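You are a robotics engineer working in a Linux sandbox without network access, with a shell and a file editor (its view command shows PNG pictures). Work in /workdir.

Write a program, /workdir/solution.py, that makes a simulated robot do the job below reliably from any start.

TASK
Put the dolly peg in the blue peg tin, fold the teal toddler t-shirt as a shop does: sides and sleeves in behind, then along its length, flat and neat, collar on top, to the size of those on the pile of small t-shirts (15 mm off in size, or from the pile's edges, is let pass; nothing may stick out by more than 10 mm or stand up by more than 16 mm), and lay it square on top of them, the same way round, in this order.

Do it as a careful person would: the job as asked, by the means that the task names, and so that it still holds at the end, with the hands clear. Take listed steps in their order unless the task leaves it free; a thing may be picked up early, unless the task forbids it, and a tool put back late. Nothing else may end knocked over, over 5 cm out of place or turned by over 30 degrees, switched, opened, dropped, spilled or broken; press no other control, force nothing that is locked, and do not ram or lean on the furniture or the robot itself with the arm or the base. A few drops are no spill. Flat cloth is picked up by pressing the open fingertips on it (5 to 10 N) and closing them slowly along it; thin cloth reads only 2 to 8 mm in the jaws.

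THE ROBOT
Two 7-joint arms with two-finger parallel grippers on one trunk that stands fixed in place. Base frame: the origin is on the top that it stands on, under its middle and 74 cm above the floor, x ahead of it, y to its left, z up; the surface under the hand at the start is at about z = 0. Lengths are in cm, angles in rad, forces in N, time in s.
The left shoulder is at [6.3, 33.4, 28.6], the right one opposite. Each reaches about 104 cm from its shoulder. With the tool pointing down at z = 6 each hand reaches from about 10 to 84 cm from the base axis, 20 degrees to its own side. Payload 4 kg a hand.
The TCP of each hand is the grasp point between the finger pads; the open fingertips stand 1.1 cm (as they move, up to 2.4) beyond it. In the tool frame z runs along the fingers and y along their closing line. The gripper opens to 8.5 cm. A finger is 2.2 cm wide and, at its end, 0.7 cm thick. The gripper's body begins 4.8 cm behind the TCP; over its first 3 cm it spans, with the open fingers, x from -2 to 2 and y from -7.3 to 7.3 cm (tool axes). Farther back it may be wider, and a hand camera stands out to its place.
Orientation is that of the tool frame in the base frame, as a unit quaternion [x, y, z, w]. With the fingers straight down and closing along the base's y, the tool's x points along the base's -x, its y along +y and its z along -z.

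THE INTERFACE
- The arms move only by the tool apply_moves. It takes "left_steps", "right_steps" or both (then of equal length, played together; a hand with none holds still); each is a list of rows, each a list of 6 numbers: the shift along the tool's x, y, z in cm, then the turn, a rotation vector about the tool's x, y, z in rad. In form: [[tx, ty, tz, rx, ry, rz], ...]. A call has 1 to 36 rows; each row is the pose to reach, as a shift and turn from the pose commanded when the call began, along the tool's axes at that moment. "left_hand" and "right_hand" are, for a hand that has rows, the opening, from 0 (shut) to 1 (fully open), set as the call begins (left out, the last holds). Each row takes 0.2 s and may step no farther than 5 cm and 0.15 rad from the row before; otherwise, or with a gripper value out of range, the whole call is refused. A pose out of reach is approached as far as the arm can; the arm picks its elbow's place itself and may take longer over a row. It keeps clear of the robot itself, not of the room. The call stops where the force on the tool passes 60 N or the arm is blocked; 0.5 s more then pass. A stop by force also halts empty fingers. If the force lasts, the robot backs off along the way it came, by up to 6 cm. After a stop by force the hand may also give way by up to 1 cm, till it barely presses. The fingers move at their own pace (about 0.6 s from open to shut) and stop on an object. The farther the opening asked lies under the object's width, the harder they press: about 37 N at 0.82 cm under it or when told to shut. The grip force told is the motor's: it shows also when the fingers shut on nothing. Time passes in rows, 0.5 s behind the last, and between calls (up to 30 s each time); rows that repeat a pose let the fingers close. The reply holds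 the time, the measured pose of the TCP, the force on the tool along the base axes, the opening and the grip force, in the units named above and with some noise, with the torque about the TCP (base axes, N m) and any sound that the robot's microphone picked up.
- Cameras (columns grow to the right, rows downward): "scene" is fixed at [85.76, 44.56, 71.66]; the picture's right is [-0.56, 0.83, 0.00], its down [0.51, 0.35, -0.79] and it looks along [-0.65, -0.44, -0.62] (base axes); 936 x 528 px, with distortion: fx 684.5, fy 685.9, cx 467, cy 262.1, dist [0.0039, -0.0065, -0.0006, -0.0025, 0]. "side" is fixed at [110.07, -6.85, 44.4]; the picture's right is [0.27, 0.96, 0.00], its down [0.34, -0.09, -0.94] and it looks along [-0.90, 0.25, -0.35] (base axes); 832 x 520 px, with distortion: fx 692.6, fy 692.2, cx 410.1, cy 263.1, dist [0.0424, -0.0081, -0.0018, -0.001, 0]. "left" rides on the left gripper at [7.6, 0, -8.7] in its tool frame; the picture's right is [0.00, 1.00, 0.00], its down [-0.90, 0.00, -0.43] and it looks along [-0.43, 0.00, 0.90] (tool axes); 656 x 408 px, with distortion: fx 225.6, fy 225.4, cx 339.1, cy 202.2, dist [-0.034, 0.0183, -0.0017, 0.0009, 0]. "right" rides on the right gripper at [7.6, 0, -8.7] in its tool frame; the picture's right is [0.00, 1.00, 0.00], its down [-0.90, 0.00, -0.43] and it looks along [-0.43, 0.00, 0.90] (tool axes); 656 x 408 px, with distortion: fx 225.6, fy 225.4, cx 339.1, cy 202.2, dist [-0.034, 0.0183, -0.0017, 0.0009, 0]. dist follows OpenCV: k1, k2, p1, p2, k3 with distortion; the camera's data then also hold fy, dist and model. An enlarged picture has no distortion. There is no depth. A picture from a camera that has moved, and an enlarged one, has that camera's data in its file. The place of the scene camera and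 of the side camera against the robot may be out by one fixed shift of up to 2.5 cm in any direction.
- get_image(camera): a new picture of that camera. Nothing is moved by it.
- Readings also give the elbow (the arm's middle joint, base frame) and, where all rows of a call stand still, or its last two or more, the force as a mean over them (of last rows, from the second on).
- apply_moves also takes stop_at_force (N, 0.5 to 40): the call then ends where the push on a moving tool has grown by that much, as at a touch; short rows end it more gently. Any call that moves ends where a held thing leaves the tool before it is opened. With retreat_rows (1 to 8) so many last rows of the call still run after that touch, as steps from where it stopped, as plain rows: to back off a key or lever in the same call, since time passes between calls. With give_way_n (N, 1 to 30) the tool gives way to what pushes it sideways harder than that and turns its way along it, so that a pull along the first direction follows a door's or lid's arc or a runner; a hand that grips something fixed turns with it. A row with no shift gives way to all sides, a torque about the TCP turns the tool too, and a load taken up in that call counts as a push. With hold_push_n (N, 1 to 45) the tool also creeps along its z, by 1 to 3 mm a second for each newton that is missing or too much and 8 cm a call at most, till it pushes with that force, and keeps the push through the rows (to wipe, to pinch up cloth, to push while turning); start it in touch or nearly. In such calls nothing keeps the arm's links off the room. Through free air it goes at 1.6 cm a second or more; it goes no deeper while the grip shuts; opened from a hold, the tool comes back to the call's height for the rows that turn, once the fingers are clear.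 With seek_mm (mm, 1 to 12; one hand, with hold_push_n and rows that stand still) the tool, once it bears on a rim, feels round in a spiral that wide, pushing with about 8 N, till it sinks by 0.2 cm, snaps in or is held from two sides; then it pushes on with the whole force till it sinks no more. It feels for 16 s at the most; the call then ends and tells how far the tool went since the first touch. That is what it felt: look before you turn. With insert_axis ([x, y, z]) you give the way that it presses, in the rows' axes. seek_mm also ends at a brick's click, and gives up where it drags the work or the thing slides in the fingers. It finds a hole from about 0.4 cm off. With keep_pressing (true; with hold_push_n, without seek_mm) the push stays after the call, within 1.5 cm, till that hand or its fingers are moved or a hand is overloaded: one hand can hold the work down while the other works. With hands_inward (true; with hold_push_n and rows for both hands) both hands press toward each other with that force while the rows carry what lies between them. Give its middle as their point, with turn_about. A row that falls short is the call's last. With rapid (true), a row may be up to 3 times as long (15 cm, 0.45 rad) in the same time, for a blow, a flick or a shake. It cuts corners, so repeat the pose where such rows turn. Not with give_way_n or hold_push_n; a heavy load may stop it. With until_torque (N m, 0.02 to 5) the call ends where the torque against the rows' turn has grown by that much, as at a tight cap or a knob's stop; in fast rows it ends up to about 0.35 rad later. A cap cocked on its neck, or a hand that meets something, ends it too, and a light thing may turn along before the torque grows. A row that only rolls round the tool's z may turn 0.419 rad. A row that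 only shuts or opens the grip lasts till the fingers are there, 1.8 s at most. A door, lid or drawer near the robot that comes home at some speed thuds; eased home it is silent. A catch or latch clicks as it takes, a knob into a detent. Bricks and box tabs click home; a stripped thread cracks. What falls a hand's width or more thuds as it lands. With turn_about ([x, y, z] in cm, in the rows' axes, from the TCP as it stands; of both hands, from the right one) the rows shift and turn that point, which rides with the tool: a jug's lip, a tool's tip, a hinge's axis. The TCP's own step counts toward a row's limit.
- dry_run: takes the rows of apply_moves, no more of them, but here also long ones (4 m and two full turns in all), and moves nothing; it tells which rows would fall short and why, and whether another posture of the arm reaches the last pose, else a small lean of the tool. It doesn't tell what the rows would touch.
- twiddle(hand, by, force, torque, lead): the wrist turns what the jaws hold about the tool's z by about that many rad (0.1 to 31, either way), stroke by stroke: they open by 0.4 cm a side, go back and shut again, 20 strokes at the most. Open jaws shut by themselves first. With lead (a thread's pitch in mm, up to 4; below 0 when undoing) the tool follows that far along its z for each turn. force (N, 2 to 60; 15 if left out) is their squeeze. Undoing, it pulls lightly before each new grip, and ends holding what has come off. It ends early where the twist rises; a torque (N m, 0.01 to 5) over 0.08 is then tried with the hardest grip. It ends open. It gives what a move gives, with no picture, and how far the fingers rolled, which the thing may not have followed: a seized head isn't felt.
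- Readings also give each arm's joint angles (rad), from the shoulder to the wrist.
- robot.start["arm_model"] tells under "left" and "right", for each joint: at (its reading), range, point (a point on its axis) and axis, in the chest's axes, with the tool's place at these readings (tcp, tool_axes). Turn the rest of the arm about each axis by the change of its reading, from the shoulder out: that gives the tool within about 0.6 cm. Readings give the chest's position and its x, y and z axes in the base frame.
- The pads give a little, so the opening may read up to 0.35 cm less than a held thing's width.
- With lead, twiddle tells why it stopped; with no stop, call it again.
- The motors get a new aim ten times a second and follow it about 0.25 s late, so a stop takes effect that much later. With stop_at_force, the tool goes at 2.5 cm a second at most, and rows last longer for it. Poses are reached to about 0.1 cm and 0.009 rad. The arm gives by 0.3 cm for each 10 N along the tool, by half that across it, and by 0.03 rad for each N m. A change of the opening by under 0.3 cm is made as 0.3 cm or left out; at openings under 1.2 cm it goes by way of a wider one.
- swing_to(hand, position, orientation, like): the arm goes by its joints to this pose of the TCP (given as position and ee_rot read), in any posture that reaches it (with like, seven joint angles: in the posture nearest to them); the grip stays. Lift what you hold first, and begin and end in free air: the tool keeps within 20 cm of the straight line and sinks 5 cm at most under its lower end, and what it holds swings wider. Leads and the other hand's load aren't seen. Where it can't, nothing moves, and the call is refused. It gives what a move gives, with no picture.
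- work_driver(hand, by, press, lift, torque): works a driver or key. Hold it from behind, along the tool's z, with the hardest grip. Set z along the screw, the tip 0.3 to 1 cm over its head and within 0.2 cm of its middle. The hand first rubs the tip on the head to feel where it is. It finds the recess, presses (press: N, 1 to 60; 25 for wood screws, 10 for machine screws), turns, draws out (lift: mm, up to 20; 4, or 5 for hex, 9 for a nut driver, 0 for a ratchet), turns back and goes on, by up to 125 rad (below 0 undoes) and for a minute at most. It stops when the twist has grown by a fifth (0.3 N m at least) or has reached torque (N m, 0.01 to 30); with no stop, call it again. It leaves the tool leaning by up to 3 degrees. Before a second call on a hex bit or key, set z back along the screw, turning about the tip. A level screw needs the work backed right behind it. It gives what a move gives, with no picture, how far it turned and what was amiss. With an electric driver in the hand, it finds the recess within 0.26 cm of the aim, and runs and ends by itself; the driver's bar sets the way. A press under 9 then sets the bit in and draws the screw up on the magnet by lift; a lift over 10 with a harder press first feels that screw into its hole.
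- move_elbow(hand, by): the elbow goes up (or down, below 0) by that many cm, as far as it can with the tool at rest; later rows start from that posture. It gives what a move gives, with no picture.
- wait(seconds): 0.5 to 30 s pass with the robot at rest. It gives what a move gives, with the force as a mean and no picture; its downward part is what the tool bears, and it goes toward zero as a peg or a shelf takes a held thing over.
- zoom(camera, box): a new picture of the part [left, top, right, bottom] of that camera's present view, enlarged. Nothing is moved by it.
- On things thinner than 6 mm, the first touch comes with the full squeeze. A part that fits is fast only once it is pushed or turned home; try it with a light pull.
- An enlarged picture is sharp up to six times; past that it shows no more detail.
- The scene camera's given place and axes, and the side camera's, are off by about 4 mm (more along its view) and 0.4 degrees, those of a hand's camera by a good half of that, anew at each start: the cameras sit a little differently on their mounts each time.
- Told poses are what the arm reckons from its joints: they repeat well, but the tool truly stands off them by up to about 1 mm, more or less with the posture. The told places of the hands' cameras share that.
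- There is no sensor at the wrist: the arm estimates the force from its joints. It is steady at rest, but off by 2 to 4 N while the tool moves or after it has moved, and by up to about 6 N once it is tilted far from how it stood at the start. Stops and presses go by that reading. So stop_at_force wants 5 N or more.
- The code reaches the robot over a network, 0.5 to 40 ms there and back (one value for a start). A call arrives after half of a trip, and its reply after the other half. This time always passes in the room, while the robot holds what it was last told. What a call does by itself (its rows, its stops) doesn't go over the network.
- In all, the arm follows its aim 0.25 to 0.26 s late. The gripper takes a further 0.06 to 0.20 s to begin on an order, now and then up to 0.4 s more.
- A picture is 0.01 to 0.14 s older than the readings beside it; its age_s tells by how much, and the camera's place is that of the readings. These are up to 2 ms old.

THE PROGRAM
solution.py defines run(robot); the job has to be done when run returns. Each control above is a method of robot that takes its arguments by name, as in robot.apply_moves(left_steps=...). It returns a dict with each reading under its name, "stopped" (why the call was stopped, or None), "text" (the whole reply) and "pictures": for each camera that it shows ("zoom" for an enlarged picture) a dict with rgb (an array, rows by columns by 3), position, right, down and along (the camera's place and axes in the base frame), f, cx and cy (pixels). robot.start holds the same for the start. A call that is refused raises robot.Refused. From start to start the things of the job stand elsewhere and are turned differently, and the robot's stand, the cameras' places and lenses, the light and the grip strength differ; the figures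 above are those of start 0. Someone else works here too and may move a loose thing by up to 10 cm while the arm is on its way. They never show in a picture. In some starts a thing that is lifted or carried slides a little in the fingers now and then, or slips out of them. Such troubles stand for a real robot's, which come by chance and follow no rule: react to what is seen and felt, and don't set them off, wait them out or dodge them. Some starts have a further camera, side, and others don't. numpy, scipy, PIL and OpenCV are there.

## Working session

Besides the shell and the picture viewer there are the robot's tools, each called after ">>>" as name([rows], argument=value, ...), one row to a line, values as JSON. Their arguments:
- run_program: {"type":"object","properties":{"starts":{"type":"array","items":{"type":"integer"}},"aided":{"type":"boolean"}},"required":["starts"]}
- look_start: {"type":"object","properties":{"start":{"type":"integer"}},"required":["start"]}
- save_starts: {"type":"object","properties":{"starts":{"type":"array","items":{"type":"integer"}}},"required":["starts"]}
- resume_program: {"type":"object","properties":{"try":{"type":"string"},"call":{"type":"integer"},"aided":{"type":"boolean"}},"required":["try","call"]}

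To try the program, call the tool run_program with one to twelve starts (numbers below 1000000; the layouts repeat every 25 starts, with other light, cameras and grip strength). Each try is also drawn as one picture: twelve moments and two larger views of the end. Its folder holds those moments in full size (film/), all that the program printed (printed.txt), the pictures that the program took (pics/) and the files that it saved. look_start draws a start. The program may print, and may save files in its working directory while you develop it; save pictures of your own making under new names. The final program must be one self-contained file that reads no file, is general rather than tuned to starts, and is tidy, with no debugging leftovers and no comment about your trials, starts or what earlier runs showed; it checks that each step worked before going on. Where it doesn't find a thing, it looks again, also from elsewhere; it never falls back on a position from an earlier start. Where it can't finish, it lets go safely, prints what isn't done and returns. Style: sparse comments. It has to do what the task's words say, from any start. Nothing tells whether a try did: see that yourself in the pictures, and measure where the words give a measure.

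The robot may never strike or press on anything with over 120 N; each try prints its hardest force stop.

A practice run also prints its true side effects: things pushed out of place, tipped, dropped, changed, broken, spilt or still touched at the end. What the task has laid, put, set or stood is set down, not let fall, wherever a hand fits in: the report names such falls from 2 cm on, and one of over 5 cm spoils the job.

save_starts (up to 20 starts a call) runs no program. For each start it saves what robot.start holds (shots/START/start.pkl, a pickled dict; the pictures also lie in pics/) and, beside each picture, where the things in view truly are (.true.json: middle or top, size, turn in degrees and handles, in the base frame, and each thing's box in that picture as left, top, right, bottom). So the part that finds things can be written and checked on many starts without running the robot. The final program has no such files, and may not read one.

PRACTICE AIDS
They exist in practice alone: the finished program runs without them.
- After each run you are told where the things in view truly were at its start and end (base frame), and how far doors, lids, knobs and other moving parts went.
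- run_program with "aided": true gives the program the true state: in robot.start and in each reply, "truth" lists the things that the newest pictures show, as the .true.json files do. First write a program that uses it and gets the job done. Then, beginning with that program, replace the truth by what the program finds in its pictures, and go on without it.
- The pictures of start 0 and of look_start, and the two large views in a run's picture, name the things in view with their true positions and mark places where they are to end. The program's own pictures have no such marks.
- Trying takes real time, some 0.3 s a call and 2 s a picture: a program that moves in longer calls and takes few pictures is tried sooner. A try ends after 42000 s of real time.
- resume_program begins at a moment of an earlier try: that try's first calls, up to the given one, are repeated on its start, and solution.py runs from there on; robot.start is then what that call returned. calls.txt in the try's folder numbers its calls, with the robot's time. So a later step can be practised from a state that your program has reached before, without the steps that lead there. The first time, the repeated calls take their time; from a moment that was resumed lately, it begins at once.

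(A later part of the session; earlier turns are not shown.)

View /workdir/v/lay.jpg

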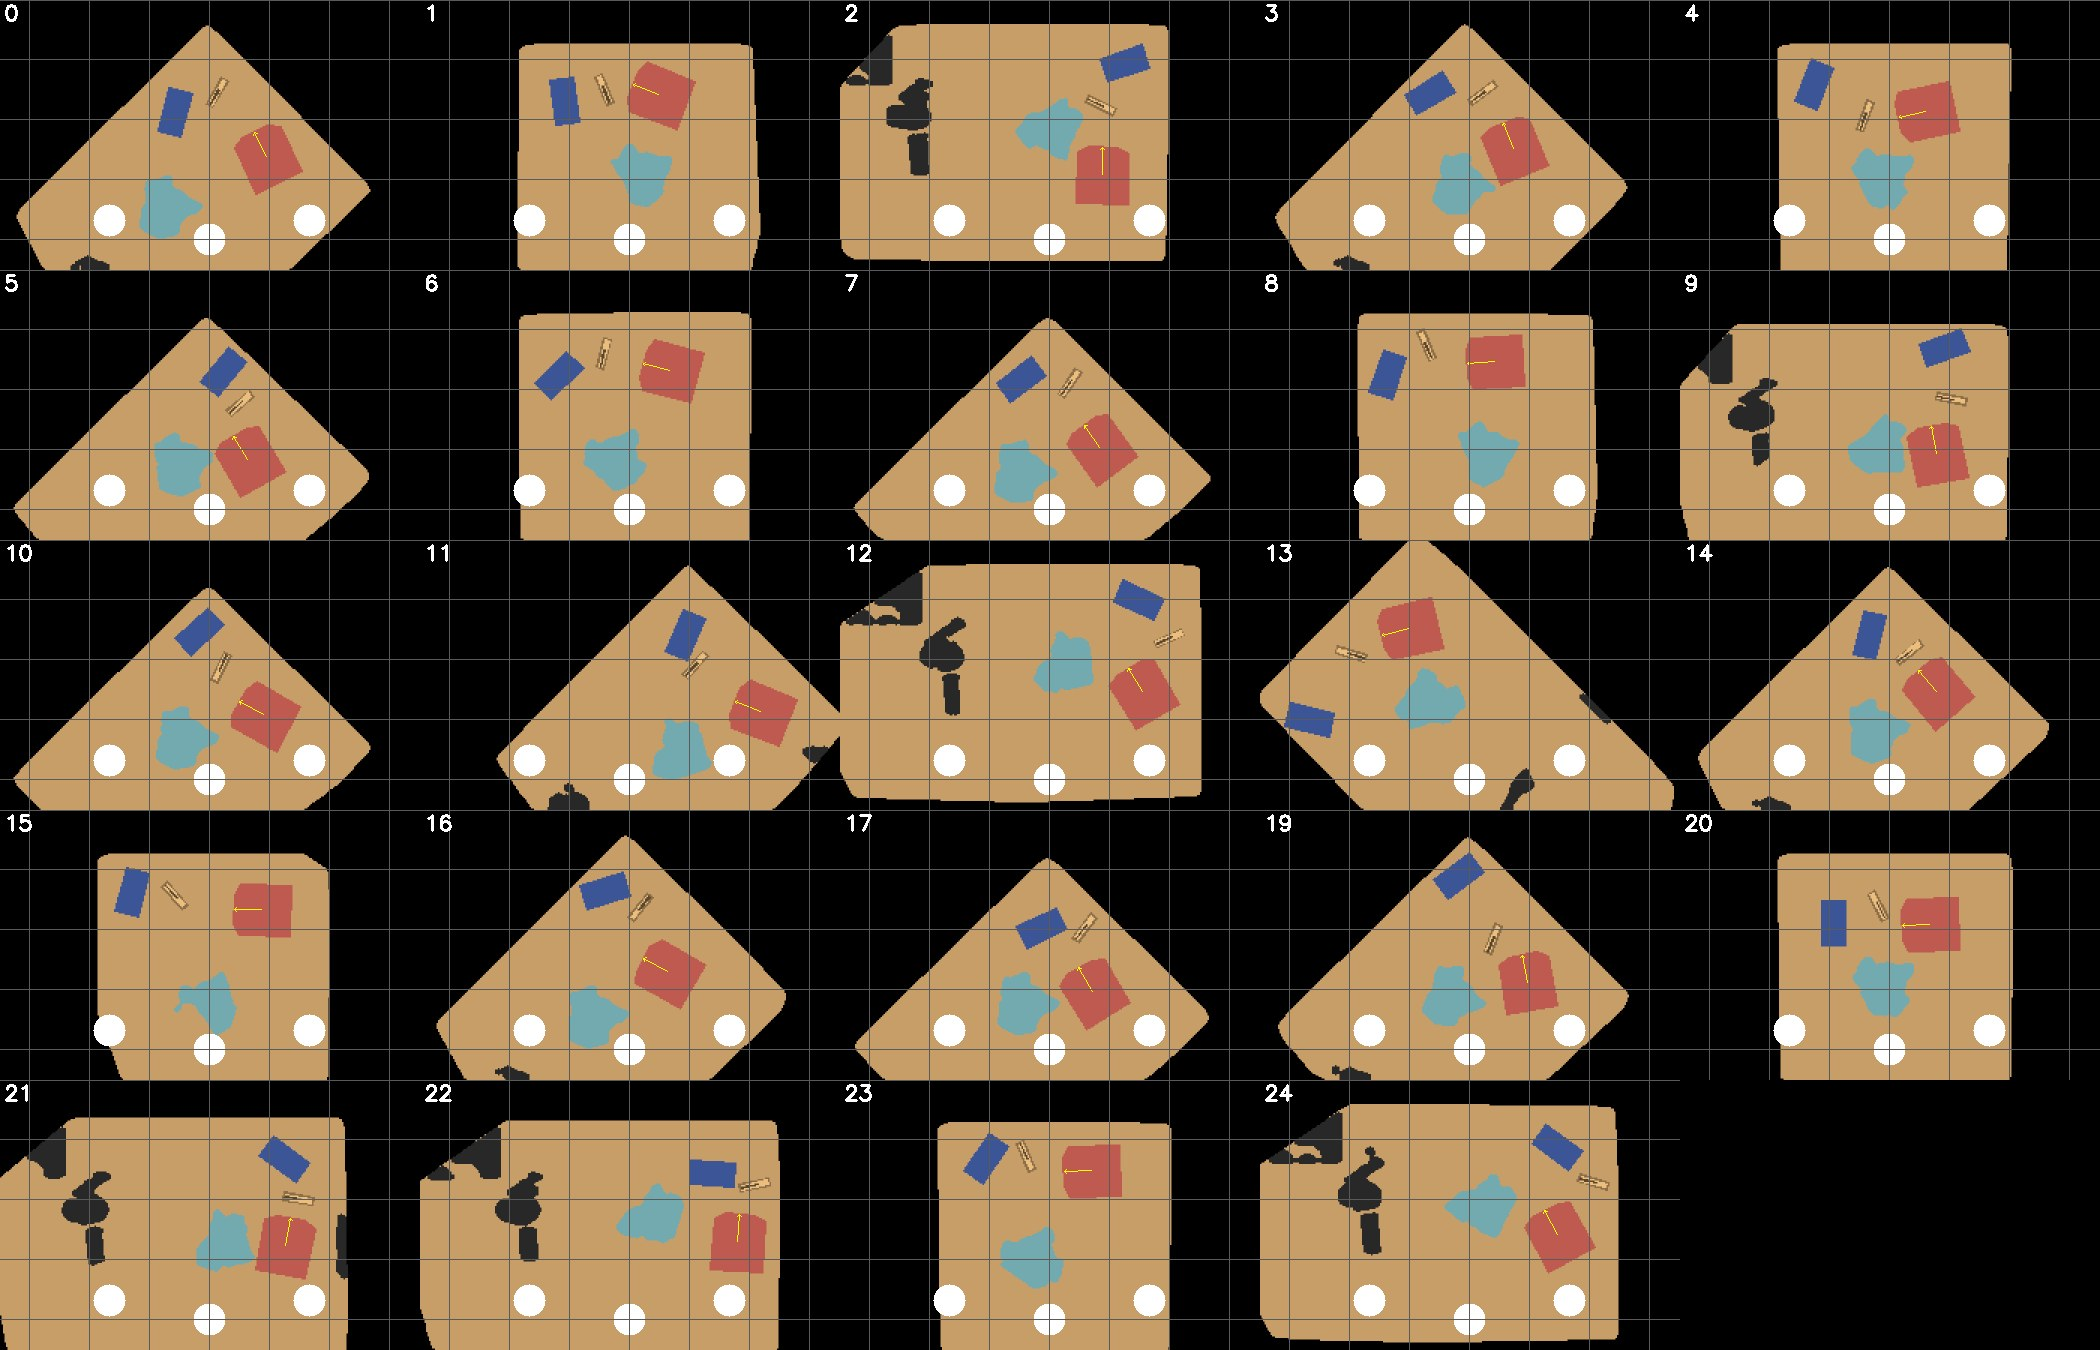

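```bash
cd /workdir && grep -vE "joints|widths|^        tee" runs/030_start450/log.txt | sed -E 's/\| l .*//' | cut -c1-260 | head -90
```

```text
variant None
tin [42.89, 11.31] 164.6 [8.1, 15.1] true [42.7, 11.6, 1.8] 165.0 [15.0, 8.0, 3.5]
peg seen [48.8, -2.3] 330 true {'name': 'dolly peg', 'centre': [49.2, -2.4, 0.8], 'size': [9.0, 1.4, 1.5], 'yaw': -30.0, 'tilt': 0, 'foot_top_z': [0.0, 1.5]}
[   71r  49.3s]    GO CUT STOP  
[   73r  51.5s] peg move True  
tin [42.86, 11.28] 164.6 [8.1, 15.1] true [42.7, 11.6, 1.8] 165.0 [15.0, 8.0, 3.5]
in tin True
pile [27.21, -19.5] 24.0 [17.2, 18.9] true [27.5, -19.0, 3.0] -65.0 [18.0, 19.9, 2.0]
[   89r  65.2s] SEE 1 heap  
        area 275 print 0 block [12.4, 14.2] -2.5 size [14.0, 19.2] ragged 5.0
        lie [7.8, 29.4] 237 crease -0.1 -0.0 misfit 3.32
   plan kite 30 routes cost 4.2 best: total 3 own 2 later 0 cpu 12
MOVE kite
[  217r  81.9s]  pinch True {'left': [10.7, 3.77, 0.05, 1.77, -0.11, -0.08]}  
[  362r  91.6s]  carry True {'left': [51.22, -4.88, 0.9, 2.86, 0.0, -0.0]}  
   -> kite angle 344 place [31.1, 1.0] took 287r {'peg': ([42.7, 11.6], 165.0), 'red': ([27.5, -19.0], -65.0)}
[  390r  99.1s] SEE 2 kite  
        area 402 print 0 block [33.0, 1.2] 348.1 size [10.6, 40.1] ragged 2.2
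        lie [28.6, -12.6] 250 crease 89.6 -1.2 misfit 2.10
   plan hung 59 routes cost 5.1 best: total 5 own 0 later 1 cpu 20
MOVE hung
[  544r 121.9s]  pinch True {'right': [13.01, 7.25, 0.05, 2.18, -0.0, 0.0], 'left': [50.59, -5.56, 0.05, -0.12, 0.0, -0.0]}  
[  725r 132.5s]  carry True {'right': [41.1, -9.2, 0.9, 4.35, -0.0, -0.0], 'left': [30.52, 29.27, 0.9, 2.05, -0.05, 0.02]}  
   -> hung angle 15 place [26.2, 7.4] took 357r {'red': ([27.5, -19.0], -65.0), 'peg': ([42.7, 11.6], 165.0)}
[  761r 139.0s] SEE 3 hung  
        area 760 print 0 block [27.5, 7.7] 1.9 size [23.8, 27.8] ragged 11.3
        lie [30.8, 10.9] 237 crease -132.1 5.5 misfit 0.95
        corners miss [[6.6, 1.0], [3.8, 0.5]] cover [[6.5, -1.3], [-2.1, -12.9]] creased True
   plan cuffs 35 routes cost 7.1 best: total 6 own 1 later 1 cpu 27
MOVE cuffs
   swing left [46.0, 51.0, 26.0, 3.6, 0.0, 0.0] True
[  878r 164.2s]  pinch True {'right': [40.76, -9.8, 0.05, 4.88, -0.0, -0.0], 'left': [7.41, 13.98, 0.05, 2.73, -0.13, 0.19]}  
[  972r 171.1s]  carry True {'right': [41.85, -9.21, 0.9, 4.23, -0.0, -0.0], 'left': [29.85, 29.94, 0.9, 2.08, -0.06, 0.03]}  
   -> cuffs angle 17 place [26.3, 7.4] took 228r {'red': ([27.5, -19.0], -65.0), 'peg': ([42.7, 11.6], 165.0)}
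[ 1010r 177.5s] SEE 4 cuffs  
        area 835 print 0 block [25.4, 6.1] 14.7 size [28.0, 30.8] ragged 9.2
        lie [28.0, 7.2] 23 crease 89.1 9.6 misfit 0.76
        corners miss [[1.9, 1.0], [1.2, 0.7]] cover [[-20.3, -0.0], [-20.3, -0.7]] creased True
   plan open 35 routes cost 9.8 best: total 8 own 2 later 0 cpu 34
MOVE open
[ 1056r 193.2s]  pinch True {'left': [7.0, 9.86, 0.05, 2.01, -0.1, 0.06], 'right': [16.74, -10.99, 0.05, 2.03, 0.01, -0.05]}  
[ 1154r 200.8s]  carry True {'left': [21.01, 39.02, 0.9, 2.58, -0.24, -0.21], 'right': [40.24, 26.37, 0.9, 2.58, -0.03, -0.02]}  
   -> open angle 237 place [21.3, 18.5] took 158r {'peg': ([42.7, 11.6], 165.0)}
[ 1187r 208.3s] SEE 5 open  
        area 1144 print 0 block [20.9, 14.7] 239.9 size [28.9, 35.6] ragged 8.2
        lie [22.4, 16.5] 239 crease -158.5 16.9 misfit 0.79
        corners miss [[3.9, 0.7], [0.8, 0.8]] cover [[2.7, -0.1], [-22.6, -40.0]] creased True
        out of reach open [[19.8, 37.6], [-0.6, 19.6]] 45.8
   plan cuffs 30 routes cost 11.9 best: total 8 own 3 later 0 cpu 40
MOVE cuffs
[ 1294r 227.9s]  pinch True {'right': [35.55, -2.11, 0.05, 5.43, -0.0, -0.0], 'left': [-1.32, 18.67, 0.05, 2.76, 0.27, 0.18]}  
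[ 1401r 235.0s]  carry True {'right': [41.23, -11.77, 0.9, 4.6, -0.0, -0.0], 'left': [32.01, 29.53, 0.9, 1.92, -0.03, 0.02]}  
   -> cuffs angle 13 place [26.9, 6.7] took 230r {'red': ([27.5, -19.0], -65.0), 'peg': ([42.7, 11.6], 165.0)}
[ 1428r 241.9s] SEE 6 cuffs  
        area 876 print 0 block [23.2, 5.6] 12.9 size [28.8, 28.7] ragged 8.4
        lie [27.1, 6.6] 14 crease 89.4 9.5 misfit 0.38
        corners miss [[0.4, 0.5], [0.4, 0.7]] cover [[-20.1, -0.2], [-20.1, -0.7]] creased True
   plan open 33 routes cost 8.7 best: total 7 own 1 later 1 cpu 46
MOVE open
[ 1487r 256.5s]  pinch True {'left': [6.14, 14.13, 0.05, 1.82, -0.04, 0.21], 'right': [12.46, -9.8, 0.05, 1.81, 0.01, -0.05]}  
[ 1610r 264.8s]  carry True {'left': [20.28, 37.22, 0.9, 2.61, -0.27, -0.24], 'right': [41.78, 24.95, 0.9, 2.61, -0.02, -0.04]}  
   -> open angle 240 place [22.6, 16.3] took 197r {'peg': ([42.7, 11.6], 165.0)}
[ 1663r 272.2s] SEE 7 open  
        area 922 print 0 block [20.3, 11.2] 243.0 size [27.1, 29.0] ragged 8.1
        lie [23.5, 15.6] 242 crease -109.6 12.1 misfit 1.29
   NO ROUTE kite 1.4 L:room16 key 1 of 15 [[38.7, 18.5, 0.0, 0.8, -0.1, -0.2], [46.0, -51.0, 26.0, 2.7, 0.0, 0.0]]
   plan kite 34 routes cost 1.0 best: total 1 own 0 later 0 cpu 52
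MOVE kite
[ 1705r 286.7s]  pinch True {'left': [35.96, 3.54, 0.05, 3.31, 0.01, -0.0]}  
[ 1822r 296.1s]  carry True {'left': [51.26, -6.07, 0.9, 2.84, 0.0, -0.0]}  
   -> kite angle 343 place [31.2, 0.2] took 173r {'peg': ([42.7, 11.6], 165.0), 'red': ([27.5, -19.0], -65.0)}
[ 1848r 303.6s] SEE 8 kite  
        area 472 print 0 block [34.8, -1.3] 329.9 size [13.1, 36.0] ragged 4.5
        lie [39.2, 8.8] 245 crease -91.1 1.1 misfit 2.01
   plan hung 31 routes cost 5.4 best: total 4 own 0 later 1 cpu 57
MOVE hung
[ 1901r 318.4s]  pinch True {'left': [16.65, 9.23, 0.05, 2.75, -0.0, 0.0], 'right': [51.33, -6.1, 0.05, 6.15, 0.0, -0.0]}  
[ 2032r 327.0s]  carry True {'left': [32.08, 27.13, 0.9, 1.82, -0.02, 0.01], 'right': [40.62, -10.28, 0.9, 5.22, -0.0, -0.0]}  
   -> hung angle 13 place [26.6, 6.2] took 203r {'red': ([27.5, -19.0], -65.0), 'peg': ([42.7, 11.6], 165.0)}
[ 2062r 334.2s] SEE 9 hung  
        area 726 print 0 block [25.6, 3.5] 8.0 size [26.5, 27.0] ragged 10.6
        lie [30.6, 4.0] 22 crease 81.2 6.6 misfit 1.13
        corners miss [[0.3, 0.5], [3.6, 4.3]] cover [[-15.2, -0.3], [-13.4, -5.9]] creased True
   NO ROUTE cuffs 1.4 R:room16 key 1 of 15 [[31.7, 27.0, 0.0, 4.5, -0.0, 0.0], [35.4, -10.5, 0.0, 4.4, -0.1, -0.1]]
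   plan kite 28 routes cost 1.1 best: total 1 own 0 later 0 cpu 66
MOVE kite
   swing left [46.0, 51.0, 26.0, 3.6, 0.0, 0.0] True
[ 2163r 362.6s]  pinch True {'right': [9.18, 9.77, 0.05, 2.79, 0.0, 0.0]}  
[ 2306r 376.3s]  carry True {'right': [50.59, -7.22, 0.9, 5.93, -0.0, 0.0]}  
   -> kite angle 340 place [30.9, 0.1] took 245r {'peg': ([42.7, 11.6], 165.0), 'red': ([27.5, -19.0], -65.0)}
```

```bash
cd /workdir && for s in 455 460; do grep -vE "joints|^        tee" runs/030_start$s/log.txt | sed -E 's/\| l .*//' | cut -c1-300 | sed -n '/MOVE side/,/MOVE kite/p' | head -40; done
```

```text
MOVE side
   CANNOT right hand would fall short: row 14 (row 14: the arm would meet the robot's body; short by 2.3 cm and 0.035 rad; another posture of the arm reaches the last pose) {'left': [30.5, 31.6, 4.8, 0.5, -0.5, 0.5], 'right': [17.1, 9.1, 4.8, 6.7, -0.4, 0.5]}
   CANNOT left hand would fall short: row 16 (row 16: the arm would meet the other arm; short by 4.0 cm and 0.035 rad; another posture of the arm reaches the last pose) / right hand would fall short: row 9, 10, 11, 12, 13, 14, 15, 16 (row 9: the arm would meet the other arm; short by 0.1 cm and 0.05
   CANNOT right hand would fall short: row 12 (row 12: the arm would meet the other arm; short by 0.6 cm and 0.419 rad; another posture of the arm reaches the last pose) {'left': [28.8, 31.7, 8.0, 3.6, -0.1, -0.0], 'right': [5.8, 20.1, 8.0, 3.6, 0.0, 0.0]}
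   CANNOT right hand would fall short: row 7 (row 7: the arm would meet the other arm; short by 0.4 cm and 0.192 rad; another posture of the arm reaches the last pose) {'left': [28.8, 31.7, 8.0, 3.6, -0.1, -0.0], 'right': [5.8, 20.1, 8.0, 3.6, 0.0, 0.0]}
   swing left [46.0, 51.0, 26.0, 3.6, 0.0, 0.0] True
   swing right [46.0, -51.0, 26.0, 2.7, 0.0, 0.0] True
        widths [0.24, 0.21] [10.3, 6.0]
[ 1846r 348.5s]  pinch True {'left': [28.84, 31.72, 0.05, 3.61, -0.09, -0.02], 'right': [5.82, 20.07, 0.05, 3.61, 0.0, 0.01]}  
[ 1999r 361.1s]  carry True {'left': [28.46, 33.71, 1.4, 3.64, -0.49, 0.5], 'right': [15.13, 11.21, 1.4, 3.64, -0.48, 0.51]}  
   -> side angle 224 place [23.1, 15.4] took 233r {'red': ([16.7, -12.8], -59.0), 'peg': ([45.9, -4.5], -40.0)}
[ 2026r 367.0s] SEE 8 side  
        area 912 print 0 block [23.2, 16.2] 233.5 size [23.9, 39.1] ragged 6.0
        lie [20.9, 19.1] 226 crease -1.0 8.5 misfit 0.33
   plan strip 4 routes cost 1.0  cpu 52
MOVE strip
   swing right [46.0, -51.0, 26.0, 2.7, 0.0, 0.0] True
   CANNOT right hand would fall short: row 8 (row 8: the arm would meet the robot's body; short by 4.4 cm and 0.175 rad; no clear posture reaches the last pose from here; it does with the tool turned by [0.122, 0.227, 0.0] rad about the base axes) {'left': [34.7, 28.8, 4.8, 4.3, 0.2, -0.6], 'right':
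   CANNOT right hand would fall short: row 8 (row 8: the arm would meet the robot's body; short by 4.4 cm and 0.175 rad; no clear posture reaches the last pose from here; it does with the tool turned by [0.122, 0.227, 0.0] rad about the base axes) {'left': [34.7, 28.8, 4.8, 1.1, 0.3, -0.7], 'right':
        widths [0.24, 0.0] [8.8, 3.6]
        widths [0.24, 0.03] [8.8, 7.9]
[ 2192r 403.4s]  pinch False {'left': [41.8, 21.84, 0.05, 4.26, -0.0, -0.0], 'right': [30.16, -2.22, 0.05, 7.1, 0.25, -0.11]}  
   -> side angle 224 place [24.1, 16.9] took 199r {'red': ([16.7, -12.8], -59.0), 'peg': ([45.9, -4.5], -40.0)}
[ 2231r 413.9s] SEE 9 side  
        area 904 print 0 block [24.6, 14.9] 233.9 size [23.5, 38.5] ragged 5.9
        lie [22.4, 17.2] 230 crease 0.6 8.7 misfit 0.45
   plan strip 4 routes cost 0.8  cpu 52
MOVE strip
        widths [0.24, 0.21] [7.3, 4.4]
[ 2259r 421.4s]  pinch True {'left': [42.42, 21.64, 0.05, 4.3, -0.0, -0.0], 'right': [32.35, -2.98, 0.05, 4.3, 0.0, -0.0]}  
[ 2292r 423.9s]  carry True {'left': [37.16, 25.99, 1.4, 4.3, 0.21, -0.52], 'right': [14.86, 11.49, 1.4, 4.3, 0.56, -0.42]}  
   -> strip angle 230 place [22.4, 17.2] took 84r {'red': ([16.7, -12.8], -59.0), 'peg': ([45.9, -4.5], -40.0)}
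[ 2321r 430.2s] SEE 10 strip  
        area 659 print 0 block [22.0, 16.9] 227.5 size [17.3, 38.8] ragged 0.3
        lie [30.6, 9.5] 48 crease -1.1 -2.6 misfit 0.99
   NO ROUTE packet 1.1 L:body16 key 8 of 9 [[3.4, 6.6, 5.4, 2.4, -0.5, -0.2], [13.4, -2.6, 5.4, 2.3, -0.2, 0.3]]
[ 2325r 434.4s] SEE 11 heap  
        area 647 print 0 block [22.1, 17.0] 227.4 size [17.2, 38.6] ragged 0.3
        lie [18.0, 21.3] 47 crease -178.6 2.6 misfit 1.00
        corners miss [[3.0, 3.8], [1.8, 7.7]] cover [[0.8, 1.9], [-4.2, -5.8]] creased True
MOVE side
        widths [0.36, 0.32] [6.1, 5.0]
[ 1372r 262.0s]  pinch True {'left': [45.37, 17.65, 0.05, 4.34, 0.0, 0.0], 'right': [36.11, -6.65, 0.05, 4.34, 0.0, 0.0]}  
[ 1581r 273.9s]  carry True {'left': [29.85, 32.42, 1.4, 3.59, -0.47, 0.52], 'right': [15.64, 10.47, 1.4, 3.59, -0.46, 0.53]}  
   -> side angle 222 place [23.7, 14.4] took 351r {'red': ([21.5, -18.3], -28.0), 'peg': ([49.4, 3.7], -47.0)}
[ 1611r 280.1s] SEE 6 side  
        area 860 print 0 block [23.0, 15.5] 232.5 size [22.5, 37.7] ragged 5.6
        lie [20.5, 19.2] 224 crease -2.1 7.3 misfit 0.34
   plan strip 4 routes cost 0.6  cpu 45
MOVE strip
   CANNOT right hand would fall short: row 8 (row 8: the arm would meet the robot's body; short by 4.2 cm and 0.087 rad; no clear posture reaches the last pose from here; it does with the tool turned by [0.122, 0.227, 0.0] rad about the base axes) {'left': [36.8, 26.5, 4.8, 4.2, 0.2, -0.6], 'right':
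   CANNOT right hand would fall short: row 8 (row 8: the arm would meet the robot's body; short by 4.2 cm and 0.087 rad; no clear posture reaches the last pose from here; it does with the tool turned by [0.122, 0.227, 0.0] rad about the base axes) {'left': [36.8, 26.5, 4.8, 1.1, 0.3, -0.6], 'right':
        widths [0.25, 0.0] [4.5, 8.8]
        widths [0.25, 0.0] [4.4, 10.0]
[ 1705r 307.3s]  pinch False {'left': [41.59, 21.26, 0.05, 4.23, -0.0, -0.0], 'right': [28.98, -2.26, 0.05, 7.11, 0.24, -0.08]}  
   -> side angle 222 place [23.8, 16.7] took 123r {'red': ([21.5, -18.3], -28.0), 'peg': ([49.4, 3.7], -47.0)}
[ 1741r 317.2s] SEE 7 side  
        area 858 print 0 block [24.2, 14.0] 234.7 size [22.1, 38.3] ragged 5.5
        lie [21.7, 17.1] 227 crease -0.5 7.4 misfit 0.42
   plan strip 4 routes cost 0.5  cpu 46
MOVE strip
        widths [0.29, 0.29] [6.0, 4.0]
[ 1770r 324.6s]  pinch True {'left': [41.54, 20.64, 0.05, 4.28, -0.0, -0.0], 'right': [30.57, -3.96, 0.05, 4.28, -0.0, -0.0]}  
[ 1803r 327.1s]  carry True {'left': [39.19, 22.87, 1.4, 4.28, 0.24, -0.5], 'right': [15.23, 10.56, 1.4, 4.28, 0.54, -0.44]}  
   -> strip angle 227 place [21.7, 17.1] took 87r {'peg': ([49.4, 3.7], -47.0), 'red': ([21.5, -18.3], -28.0)}
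[ 1836r 333.5s] SEE 8 strip  
        area 626 print 0 block [21.9, 16.4] 225.8 size [16.6, 38.4] ragged 0.5
        lie [17.9, 21.1] 45 crease -178.7 2.3 misfit 1.02
   NO ROUTE packet 1.0 L:near key 8 of 9 [[3.2, 6.9, 5.4, 2.3, -0.5, -0.2], [13.1, -2.4, 5.4, 2.3, -0.2, 0.3]]
[ 1840r 337.8s] SEE 9 heap  
        area 619 print 0 block [21.9, 16.5] 225.8 size [16.5, 38.2] ragged 0.4
        lie [17.8, 21.2] 45 crease -179.1 2.1 misfit 1.05
   plan kite 30 routes cost 1.4 best: total 1 own 0 later 0 cpu 49
MOVE kite
```

```bash
cd /workdir && cat src/f_peg.py && sed -i 's/if .notin. in sys.argv: s.tin=Frame(np.array(\[200.,0\]),0)/if "notin" in sys.argv: s.tin=Frame(np.array([200.,0]),0)/' dev/mock.py && (export OMP_NUM_THREADS=1 OPENBLAS_NUM_THREADS=1; python3 dev/mock.py x 0,3,5,1 nopeg notin > /tmp/ma.txt 2>&1 & python3 dev/mock.py x 7,10,17,20 nopeg notin > /tmp/mb.txt 2>&1; wait); cat /tmp/ma.txt /tmp/mb.txt | cut -c1-170; python3 -c "
import cv2,numpy as np
cv2.imwrite('v/s.jpg',np.vstack([cv2.imread(f'v/m{n}.png') for n in (0,3,5,7,10,17,1,20)]))"
```

```text
class PegWork:
    """Puts the peg in the tin."""

    SURE, HOVER, GRASP_Z = 0.24, 13.0, 0.3

    def __init__(self, worker):
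        self.worker, self.bot, self.room = worker, worker.bot, worker.room

    def run(self, shots):
        for _ in range(5):
            self.worker.locate("tin", find_tin)
            peg = self.seek(shots)
            if peg and self.move(peg) and self.in_tin():
                return
            shots = self.worker.survey()
            if self.in_tin():
                return
        raise Trouble("the peg could not be put in the tin")

    def seek(self, shots):
        """Tries the likeliest places in the wide views from close by."""
        grid = Grid((40, 0), np.array([36, 58]), 4)
        places = grid.all_places()
        within = TABLE.sample(np.minimum(self.room.inside, self.room.to_low), places, -9) > 0.5
        views = [self.worker.view(shot, grid, 1.0) for shot in shots]
        for _ in range(4):
            guess = max((find_peg(view, within) for view in views), key=lambda found: found[1])[0].centre
            peg, contrast = find_peg(self.worker.closeup(self.worker.look(guess, 45), guess, 15, 1.0), True)
            if contrast > self.SURE:
                return peg
            within &= norm(places - guess) > 8
        return None

    def routes(self, peg):
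        """From a place along the peg to the tin, with the peg along the tin's length."""
        tin, paths, costs = self.room.tin.frame, [], []
        for offset, half in itertools.product((0.5, -1.5, 2.5), (0, math.pi)):
            start, yaw = peg.place([0, offset]), peg.angle + wrap(tin.angle + half - peg.angle)
            end = tin.centre + along(yaw) * offset
            keys = [pose(start, z, peg.angle) for z in (self.HOVER, self.GRASP_Z, self.HOVER)]
            keys += [pose((start + end) / 2, 18, (peg.angle + yaw) / 2), pose(end, 18, yaw), pose(end, 5, yaw)]
            paths.append(keys)
            costs.append(0.3 * abs(offset) + 0.3 * abs(yaw - peg.angle) + max(0, 4.5 - TABLE.sample(self.room.to_low, [start], 99)[0]))
        routes = self.worker.planner.routes(list(np.swapaxes(paths, 0, 1)[:, :, None]), costs)
        return sorted(routes, key=lambda route: route.cost + 3 * (SIDES[route.hands[0]] not in self.worker.eyes))

    def sight(self, side, centre, z):
        return self.worker.view(Shot(side, self.bot.picture(side)), Grid(centre, 18, 8), z)

    def move(self, peg):
        for _ in range(4):
            route = self.worker.approach(self.routes(peg), 3.4)
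            if not route:
                return False
            (side, poses), = by_side(route.poses, route.hands).items()
            if side not in self.worker.eyes:
                break
            before, (peg, contrast) = peg, find_peg(self.sight(side, peg.centre, 1.0), True)
            if contrast < self.SURE:
                return False
            poses[:3, :2] += peg.centre - before.centre
            if norm(peg.centre - before.centre) < 1.2 and abs(wrap(peg.angle - before.angle)) < 0.2:
                break
        if self.bot.go({side: [raised(poses[1], 5)]}):
            self.bot.go({side: [raised(poses[1], norm(poses[1, 4:]))]}, step=1.5)
            self.bot.grip({side: 0.9})
        carried = self.held(side) and self.bot.go({side: poses[2:5]}) and self.held(side)
        if carried:
            self.set_down(side, poses[5])
        else:
            self.worker.lower([side])
        self.worker.let_go([side], 2.6)
        return carried

    def held(self, side):
        return 1.0 < self.bot.width(side) < 2

    def set_down(self, side, target):
        """Follows the tin if it has been moved, and lowers the peg till it touches the floor."""
        for _ in range(3):
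            old = self.room.tin.frame
            self.room.follow(self.sight(side, old.centre, 3.3), 1.5)
            new = self.room.tin.frame
            if new is old:
                break
            target = pose(target[:2] + new.centre - old.centre, 5, target[3] + wrap(2 * (new.angle - old.angle)) / 2, target[4:])
            self.bot.go({side: [raised(target, 13)]})
        if self.bot.go({side: [target, raised(target, -2.5)]}, step=2.5):
            self.bot.go({side: [raised(target, -4.8)]}, step=0.5, stop_at_force=6)

    def in_tin(self):
        tin, view = self.worker.locate("tin", find_tin)
        inner = view.grid.filled(tin.frame.place(rectangle(tin.size - 1.5)))
        return view.grid.area(view.grid.opened(inner & (view.v < 0.25) & (view.light > 0.4), 0.15)) > 4
layout 0
  kite      0.4 (ground 0 own 0 later 0) at [61. -2.]  349 hands (0,) pinch lean [0.08] max [0.21] end [0.] 4.3s
  hung      0.1 (ground 0 own 0 later 0) at [26. 12.]  153 hands (0, 1) pinch lean [0. 0.] max [0.14 0.09] end [0. 0.] 7.3s
  cuffs     0.0 (ground 1 own 0 later 0) at [23. 13.]  154 hands (0, 1) pinch lean [0. 0.] max [0.08 0.  ] end [0. 0.] 6.9s
  open      0.7 (ground 1 own 0 later 0) at [28.  8.]   13 hands (1, 0) pinch lean [0. 0.] max [0.31 0.37] end [0.17 0.35] 7.5s
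  side      0.1 (ground 1 own 0 later 2) at [36.  8.]  146 hands (1, 0) pinch lean [0.01 0.01] max [0.7 0.7] end [0.7 0.7] 16.7s
  strip     0.1  at [36.  8.]  146 hands (1, 0) pinch lean [0. 0.] max [0.66 0.7 ] end [0.66 0.7 ] 0.5s
  packet    3.0  at [36.  9.]  146 hands (1, 0) pinch lean [0.11 0.1 ] max [0.71 0.3 ] end [0.71 0.28] 0.3s
  stacked   1.5  at [ 28. -19.]   25 hands (1, 0) pinch lean [0.11 0.1 ] max [0.17 0.44] end [0.13 0.43] 0.4s
0 done calls 163 sim 241 cpu 45
layout 3
  kite      0.1 (ground 0 own 0 later 0) at [61.  3.]  352 hands (1,) pinch lean [0.] max [0.2] end [0.] 3.6s
  hung      0.3 (ground 2 own 0 later 0) at [31. -1.]  295 hands (1, 0) pinch lean [0. 0.] max [0.18 0.08] end [0.06 0.  ] 6.8s
  cuffs     0.2 (ground 1 own 0 later 0) at [33. -2.]  290 hands (1, 0) pinch lean [0.05 0.03] max [0.14 0.05] end [0.02 0.  ] 6.9s
  open      1.3 (ground 2 own 0 later 0) at [27. 13.]   19 hands (0, 1) pinch lean [0.   0.01] max [0.47 0.43] end [0.41 0.23] 6.9s
  side      0.6 (ground 3 own 0 later 2) at [39. 10.]  149 hands (1, 0) pinch lean [0.01 0.11] max [0.7 0.7] end [0.7 0.7] 15.6s
  strip     0.2  at [38. 11.]  149 hands (1, 0) pinch lean [0. 0.] max [0.57 0.7 ] end [0.56 0.7 ] 0.5s
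  packet    2.7  at [38. 11.]  149 hands (1, 0) pinch lean [0.11 0.1 ] max [0.7  0.36] end [0.7  0.33] 0.3s
  stacked   1.0  at [ 30. -15.]   22 hands (1, 0) pinch lean [0.11 0.1 ] max [0.17 0.33] end [0.09 0.32] 0.5s
3 done calls 164 sim 244 cpu 42
layout 5
  kite      1.2 (ground 0 own 1 later 0) at [ 35. -22.]  271 hands (0,) pinch lean [0.18] max [0.23] end [0.] 3.9s
  hung      0.3 (ground 2 own 0 later 0) at [23. -4.]  222 hands (0, 1) pinch lean [0. 0.] max [0.17 0.25] end [0.12 0.  ] 6.5s
  cuffs     0.2 (ground 1 own 0 later 0) at [25. -6.]  223 hands (0, 1) pinch lean [0. 0.] max [0.08 0.27] end [0.05 0.  ] 6.1s
  open      0.6 (ground 4 own 0 later 1) at [33.  1.]  300 hands (1, 0) pinch lean [0.01 0.  ] max [0.25 0.53] end [0.25 0.24] 6.5s
  side      0.9 (ground 3 own 0 later 3) at [34.  0.]  291 hands (0, 1) pinch lean [0.01 0.12] max [0.7 0.7] end [0.7 0.7] 15.7s
  strip     0.5  at [34.  0.]  291 hands (0, 1) pinch lean [0. 0.] max [0.71 0.52] end [0.71 0.47] 0.5s
  packet    1.4  at [34. -0.]  291 hands (0, 1) pinch lean [0.1  0.11] max [0.32 0.77] end [0.29 0.77] 0.3s
  stacked   0.7  at [ 17. -13.]   31 hands (1, 0) pinch lean [0.01 0.01] max [0.28 0.3 ] end [0.28 0.09] 0.5s
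5 done calls 160 sim 237 cpu 41
layout 1
  kite      0.1 (ground 0 own 0 later 0) at [41. 27.]   69 hands (1,) pinch lean [0.01] max [0.22] end [0.01] 4.0s
  hung      0.0 (ground 1 own 0 later 0) at [39. -2.]  320 hands (1, 0) pinch lean [0. 0.] max [0.03 0.  ] end [0.03 0.  ] 7.2s
  cuffs     0.0 (ground 1 own 0 later 0) at [38. -2.]  311 hands (1, 0) pinch lean [0. 0.] max [0.04 0.  ] end [0.04 0.  ] 6.4s
  open      0.1 (ground 1 own 0 later 0) at [28.  9.]  212 hands (0, 1) pinch lean [0.04 0.  ] max [0.25 0.25] end [0.25 0.25] 6.4s
  side      0.2 (ground 2 own 0 later 1) at [36.  9.]  210 hands (0, 1) pinch lean [0. 0.] max [0.71 0.64] end [0.7  0.64] 16.0s
  strip     0.0  at [36.  9.]  210 hands (0, 1) pinch lean [0.   0.01] max [0.7 0.7] end [0.7 0.7] 0.5s
  packet    3.5  at [35.  9.]  210 hands (1, 0) pinch lean [0.1  0.11] max [0.69 0.56] end [0.37 0.55] 0.3s
  stacked   0.6  at [ 48. -10.]   69 hands (1, 0) pinch lean [0.1  0.11] max [0.15 0.2 ] end [0.1  0.14] 0.5s
1 done calls 160 sim 226 cpu 42
layout 7
  kite      0.4 (ground 0 own 0 later 0) at [56. -2.]  345 hands (0,) pinch lean [0.07] max [0.22] end [0.] 4.1s
  hung      0.1 (ground 1 own 0 later 1) at [44. 15.]   45 hands (0, 1) pinch lean [0.02 0.  ] max [0.13 0.01] end [0.07 0.  ] 6.6s
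  cuffs     0.6 (ground 1 own 0 later 0) at [25. -7.]  227 hands (1, 0) pinch lean [0.   0.12] max [0.28 0.12] end [0.   0.11] 7.3s
  open      0.2 (ground 3 own 0 later 0) at [27.  9.]  225 hands (1, 0) pinch lean [0.01 0.  ] max [0.24 0.25] end [0.22 0.25] 7.7s
  side      0.5 (ground 4 own 0 later 4) at [35.  6.]  295 hands (0, 1) pinch lean [0. 0.] max [0.74 0.62] end [0.73 0.62] 17.4s
  strip     0.5  at [35.  5.]  295 hands (0, 1) pinch lean [0.16 0.  ] max [0.7  0.69] end [0.7  0.69] 0.5s
  packet    1.1  at [35.  5.]  295 hands (0, 1) pinch lean [0.1  0.11] max [0.41 0.79] end [0.38 0.79] 0.3s
  stacked   0.6  at [ 21. -17.]   36 hands (1, 0) pinch lean [0.02 0.02] max [0.23 0.26] end [0.23 0.03] 0.4s
7 done calls 161 sim 237 cpu 45
layout 10
  kite      0.1 (ground 0 own 0 later 0) at [54. -3.]  346 hands (1,) pinch lean [0.] max [0.2] end [0.] 4.0s
  hung      0.3 (ground 1 own 0 later 0) at [23. -5.]  225 hands (0, 1) pinch lean [0. 0.] max [0.14 0.26] end [0.1 0. ] 7.3s
  cuffs     0.2 (ground 1 own 0 later 0) at [25. -7.]  228 hands (0, 1) pinch lean [0. 0.] max [0.1 0.3] end [0.1 0. ] 6.9s
  open      1.5 (ground 2 own 0 later 0) at [23. 11.]   17 hands (1, 0) pinch lean [0.01 0.  ] max [0.37 0.47] end [0.07 0.47] 6.8s
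  side      1.7 (ground 3 own 1 later 3) at [29. 10.]  289 hands (0, 1) pinch lean [0. 0.] max [0.81 0.64] end [0.74 0.62] 15.7s
  strip     2.9  at [29. 10.]  290 hands (0, 1) pinch lean [0.4  0.04] max [0.7 0.7] end [0.7 0.7] 0.6s
  packet    0.9  at [29.  9.]  289 hands (0, 1) pinch lean [0.09 0.12] max [0.57 0.75] end [0.57 0.73] 0.3s
  stacked   0.1  at [ 22. -18.]   61 hands (1, 0) pinch lean [0.01 0.01] max [0.11 0.07] end [0.11 0.01] 0.5s
10 done calls 158 sim 235 cpu 43
layout 17
  kite      0.1 (ground 0 own 0 later 0) at [30. 30.]  102 hands (1,) pinch lean [0.01] max [0.2] end [0.] 4.2s
  hung      0.4 (ground 2 own 0 later 0) at [23. -4.]  224 hands (1, 0) pinch lean [0.   0.06] max [0.27 0.17] end [0.   0.11] 7.6s
  cuffs     0.1 (ground 1 own 0 later 0) at [45. 17.]   45 hands (0, 1) pinch lean [0. 0.] max [0.12 0.  ] end [0.05 0.  ] 6.5s
  open      0.1 (ground 4 own 0 later 1) at [26. 11.]  225 hands (0, 1) pinch lean [0. 0.] max [0.26 0.23] end [0.25 0.2 ] 6.9s
  side      0.6 (ground 4 own 0 later 5) at [32.  3.]  295 hands (0, 1) pinch lean [0. 0.] max [0.7 0.7] end [0.7 0.7] 16.3s
  strip     0.5  at [32.  3.]  295 hands (0, 1) pinch lean [0. 0.] max [0.74 0.55] end [0.74 0.47] 0.5s
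  packet    1.2  at [32.  3.]  295 hands (0, 1) pinch lean [0.1  0.11] max [0.41 0.75] end [0.37 0.75] 0.3s
  stacked   1.9  at [ 19. -14.]   31 hands (1, 0) pinch lean [0.02 0.01] max [0.24 0.32] end [0.24 0.04] 0.5s
17 done calls 161 sim 237 cpu 43
layout 20
  kite      0.1 (ground 0 own 0 later 0) at [59.  6.]   -1 hands (1,) pinch lean [0.] max [0.19] end [0.] 4.0s
  hung      0.0 (ground 1 own 0 later 0) at [36. -2.]  295 hands (1, 0) pinch lean [0. 0.] max [0.04 0.02] end [0.03 0.  ] 6.8s
  cuffs     0.1 (ground 1 own 0 later 0) at [36. -2.]  296 hands (1, 0) pinch lean [0.04 0.  ] max [0.04 0.  ] end [0.03 0.  ] 6.2s
  open      0.2 (ground 2 own 0 later 1) at [38. 12.]  198 hands (0, 1) pinch lean [0. 0.] max [0.25 0.21] end [0.25 0.16] 6.1s
  side      1.0 (ground 2 own 1 later 1) at [42. 12.]  195 hands (0, 1) pinch lean [0.01 0.02] max [0.7  0.69] end [0.7  0.69] 15.3s
  strip     0.2  at [42. 12.]  195 hands (0, 1) pinch lean [0. 0.] max [0.7  0.68] end [0.7  0.65] 0.5s
  packet    1.5  at [41. 12.]  195 hands (1, 0) pinch lean [0.1  0.11] max [0.51 0.72] end [0.48 0.72] 0.3s
  stacked   0.6  at [ 42. -13.]   92 hands (1, 0) pinch lean [0.1  0.11] max [0.13 0.17] end [0.11 0.13] 0.4s
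20 done calls 163 sim 239 cpu 40
```

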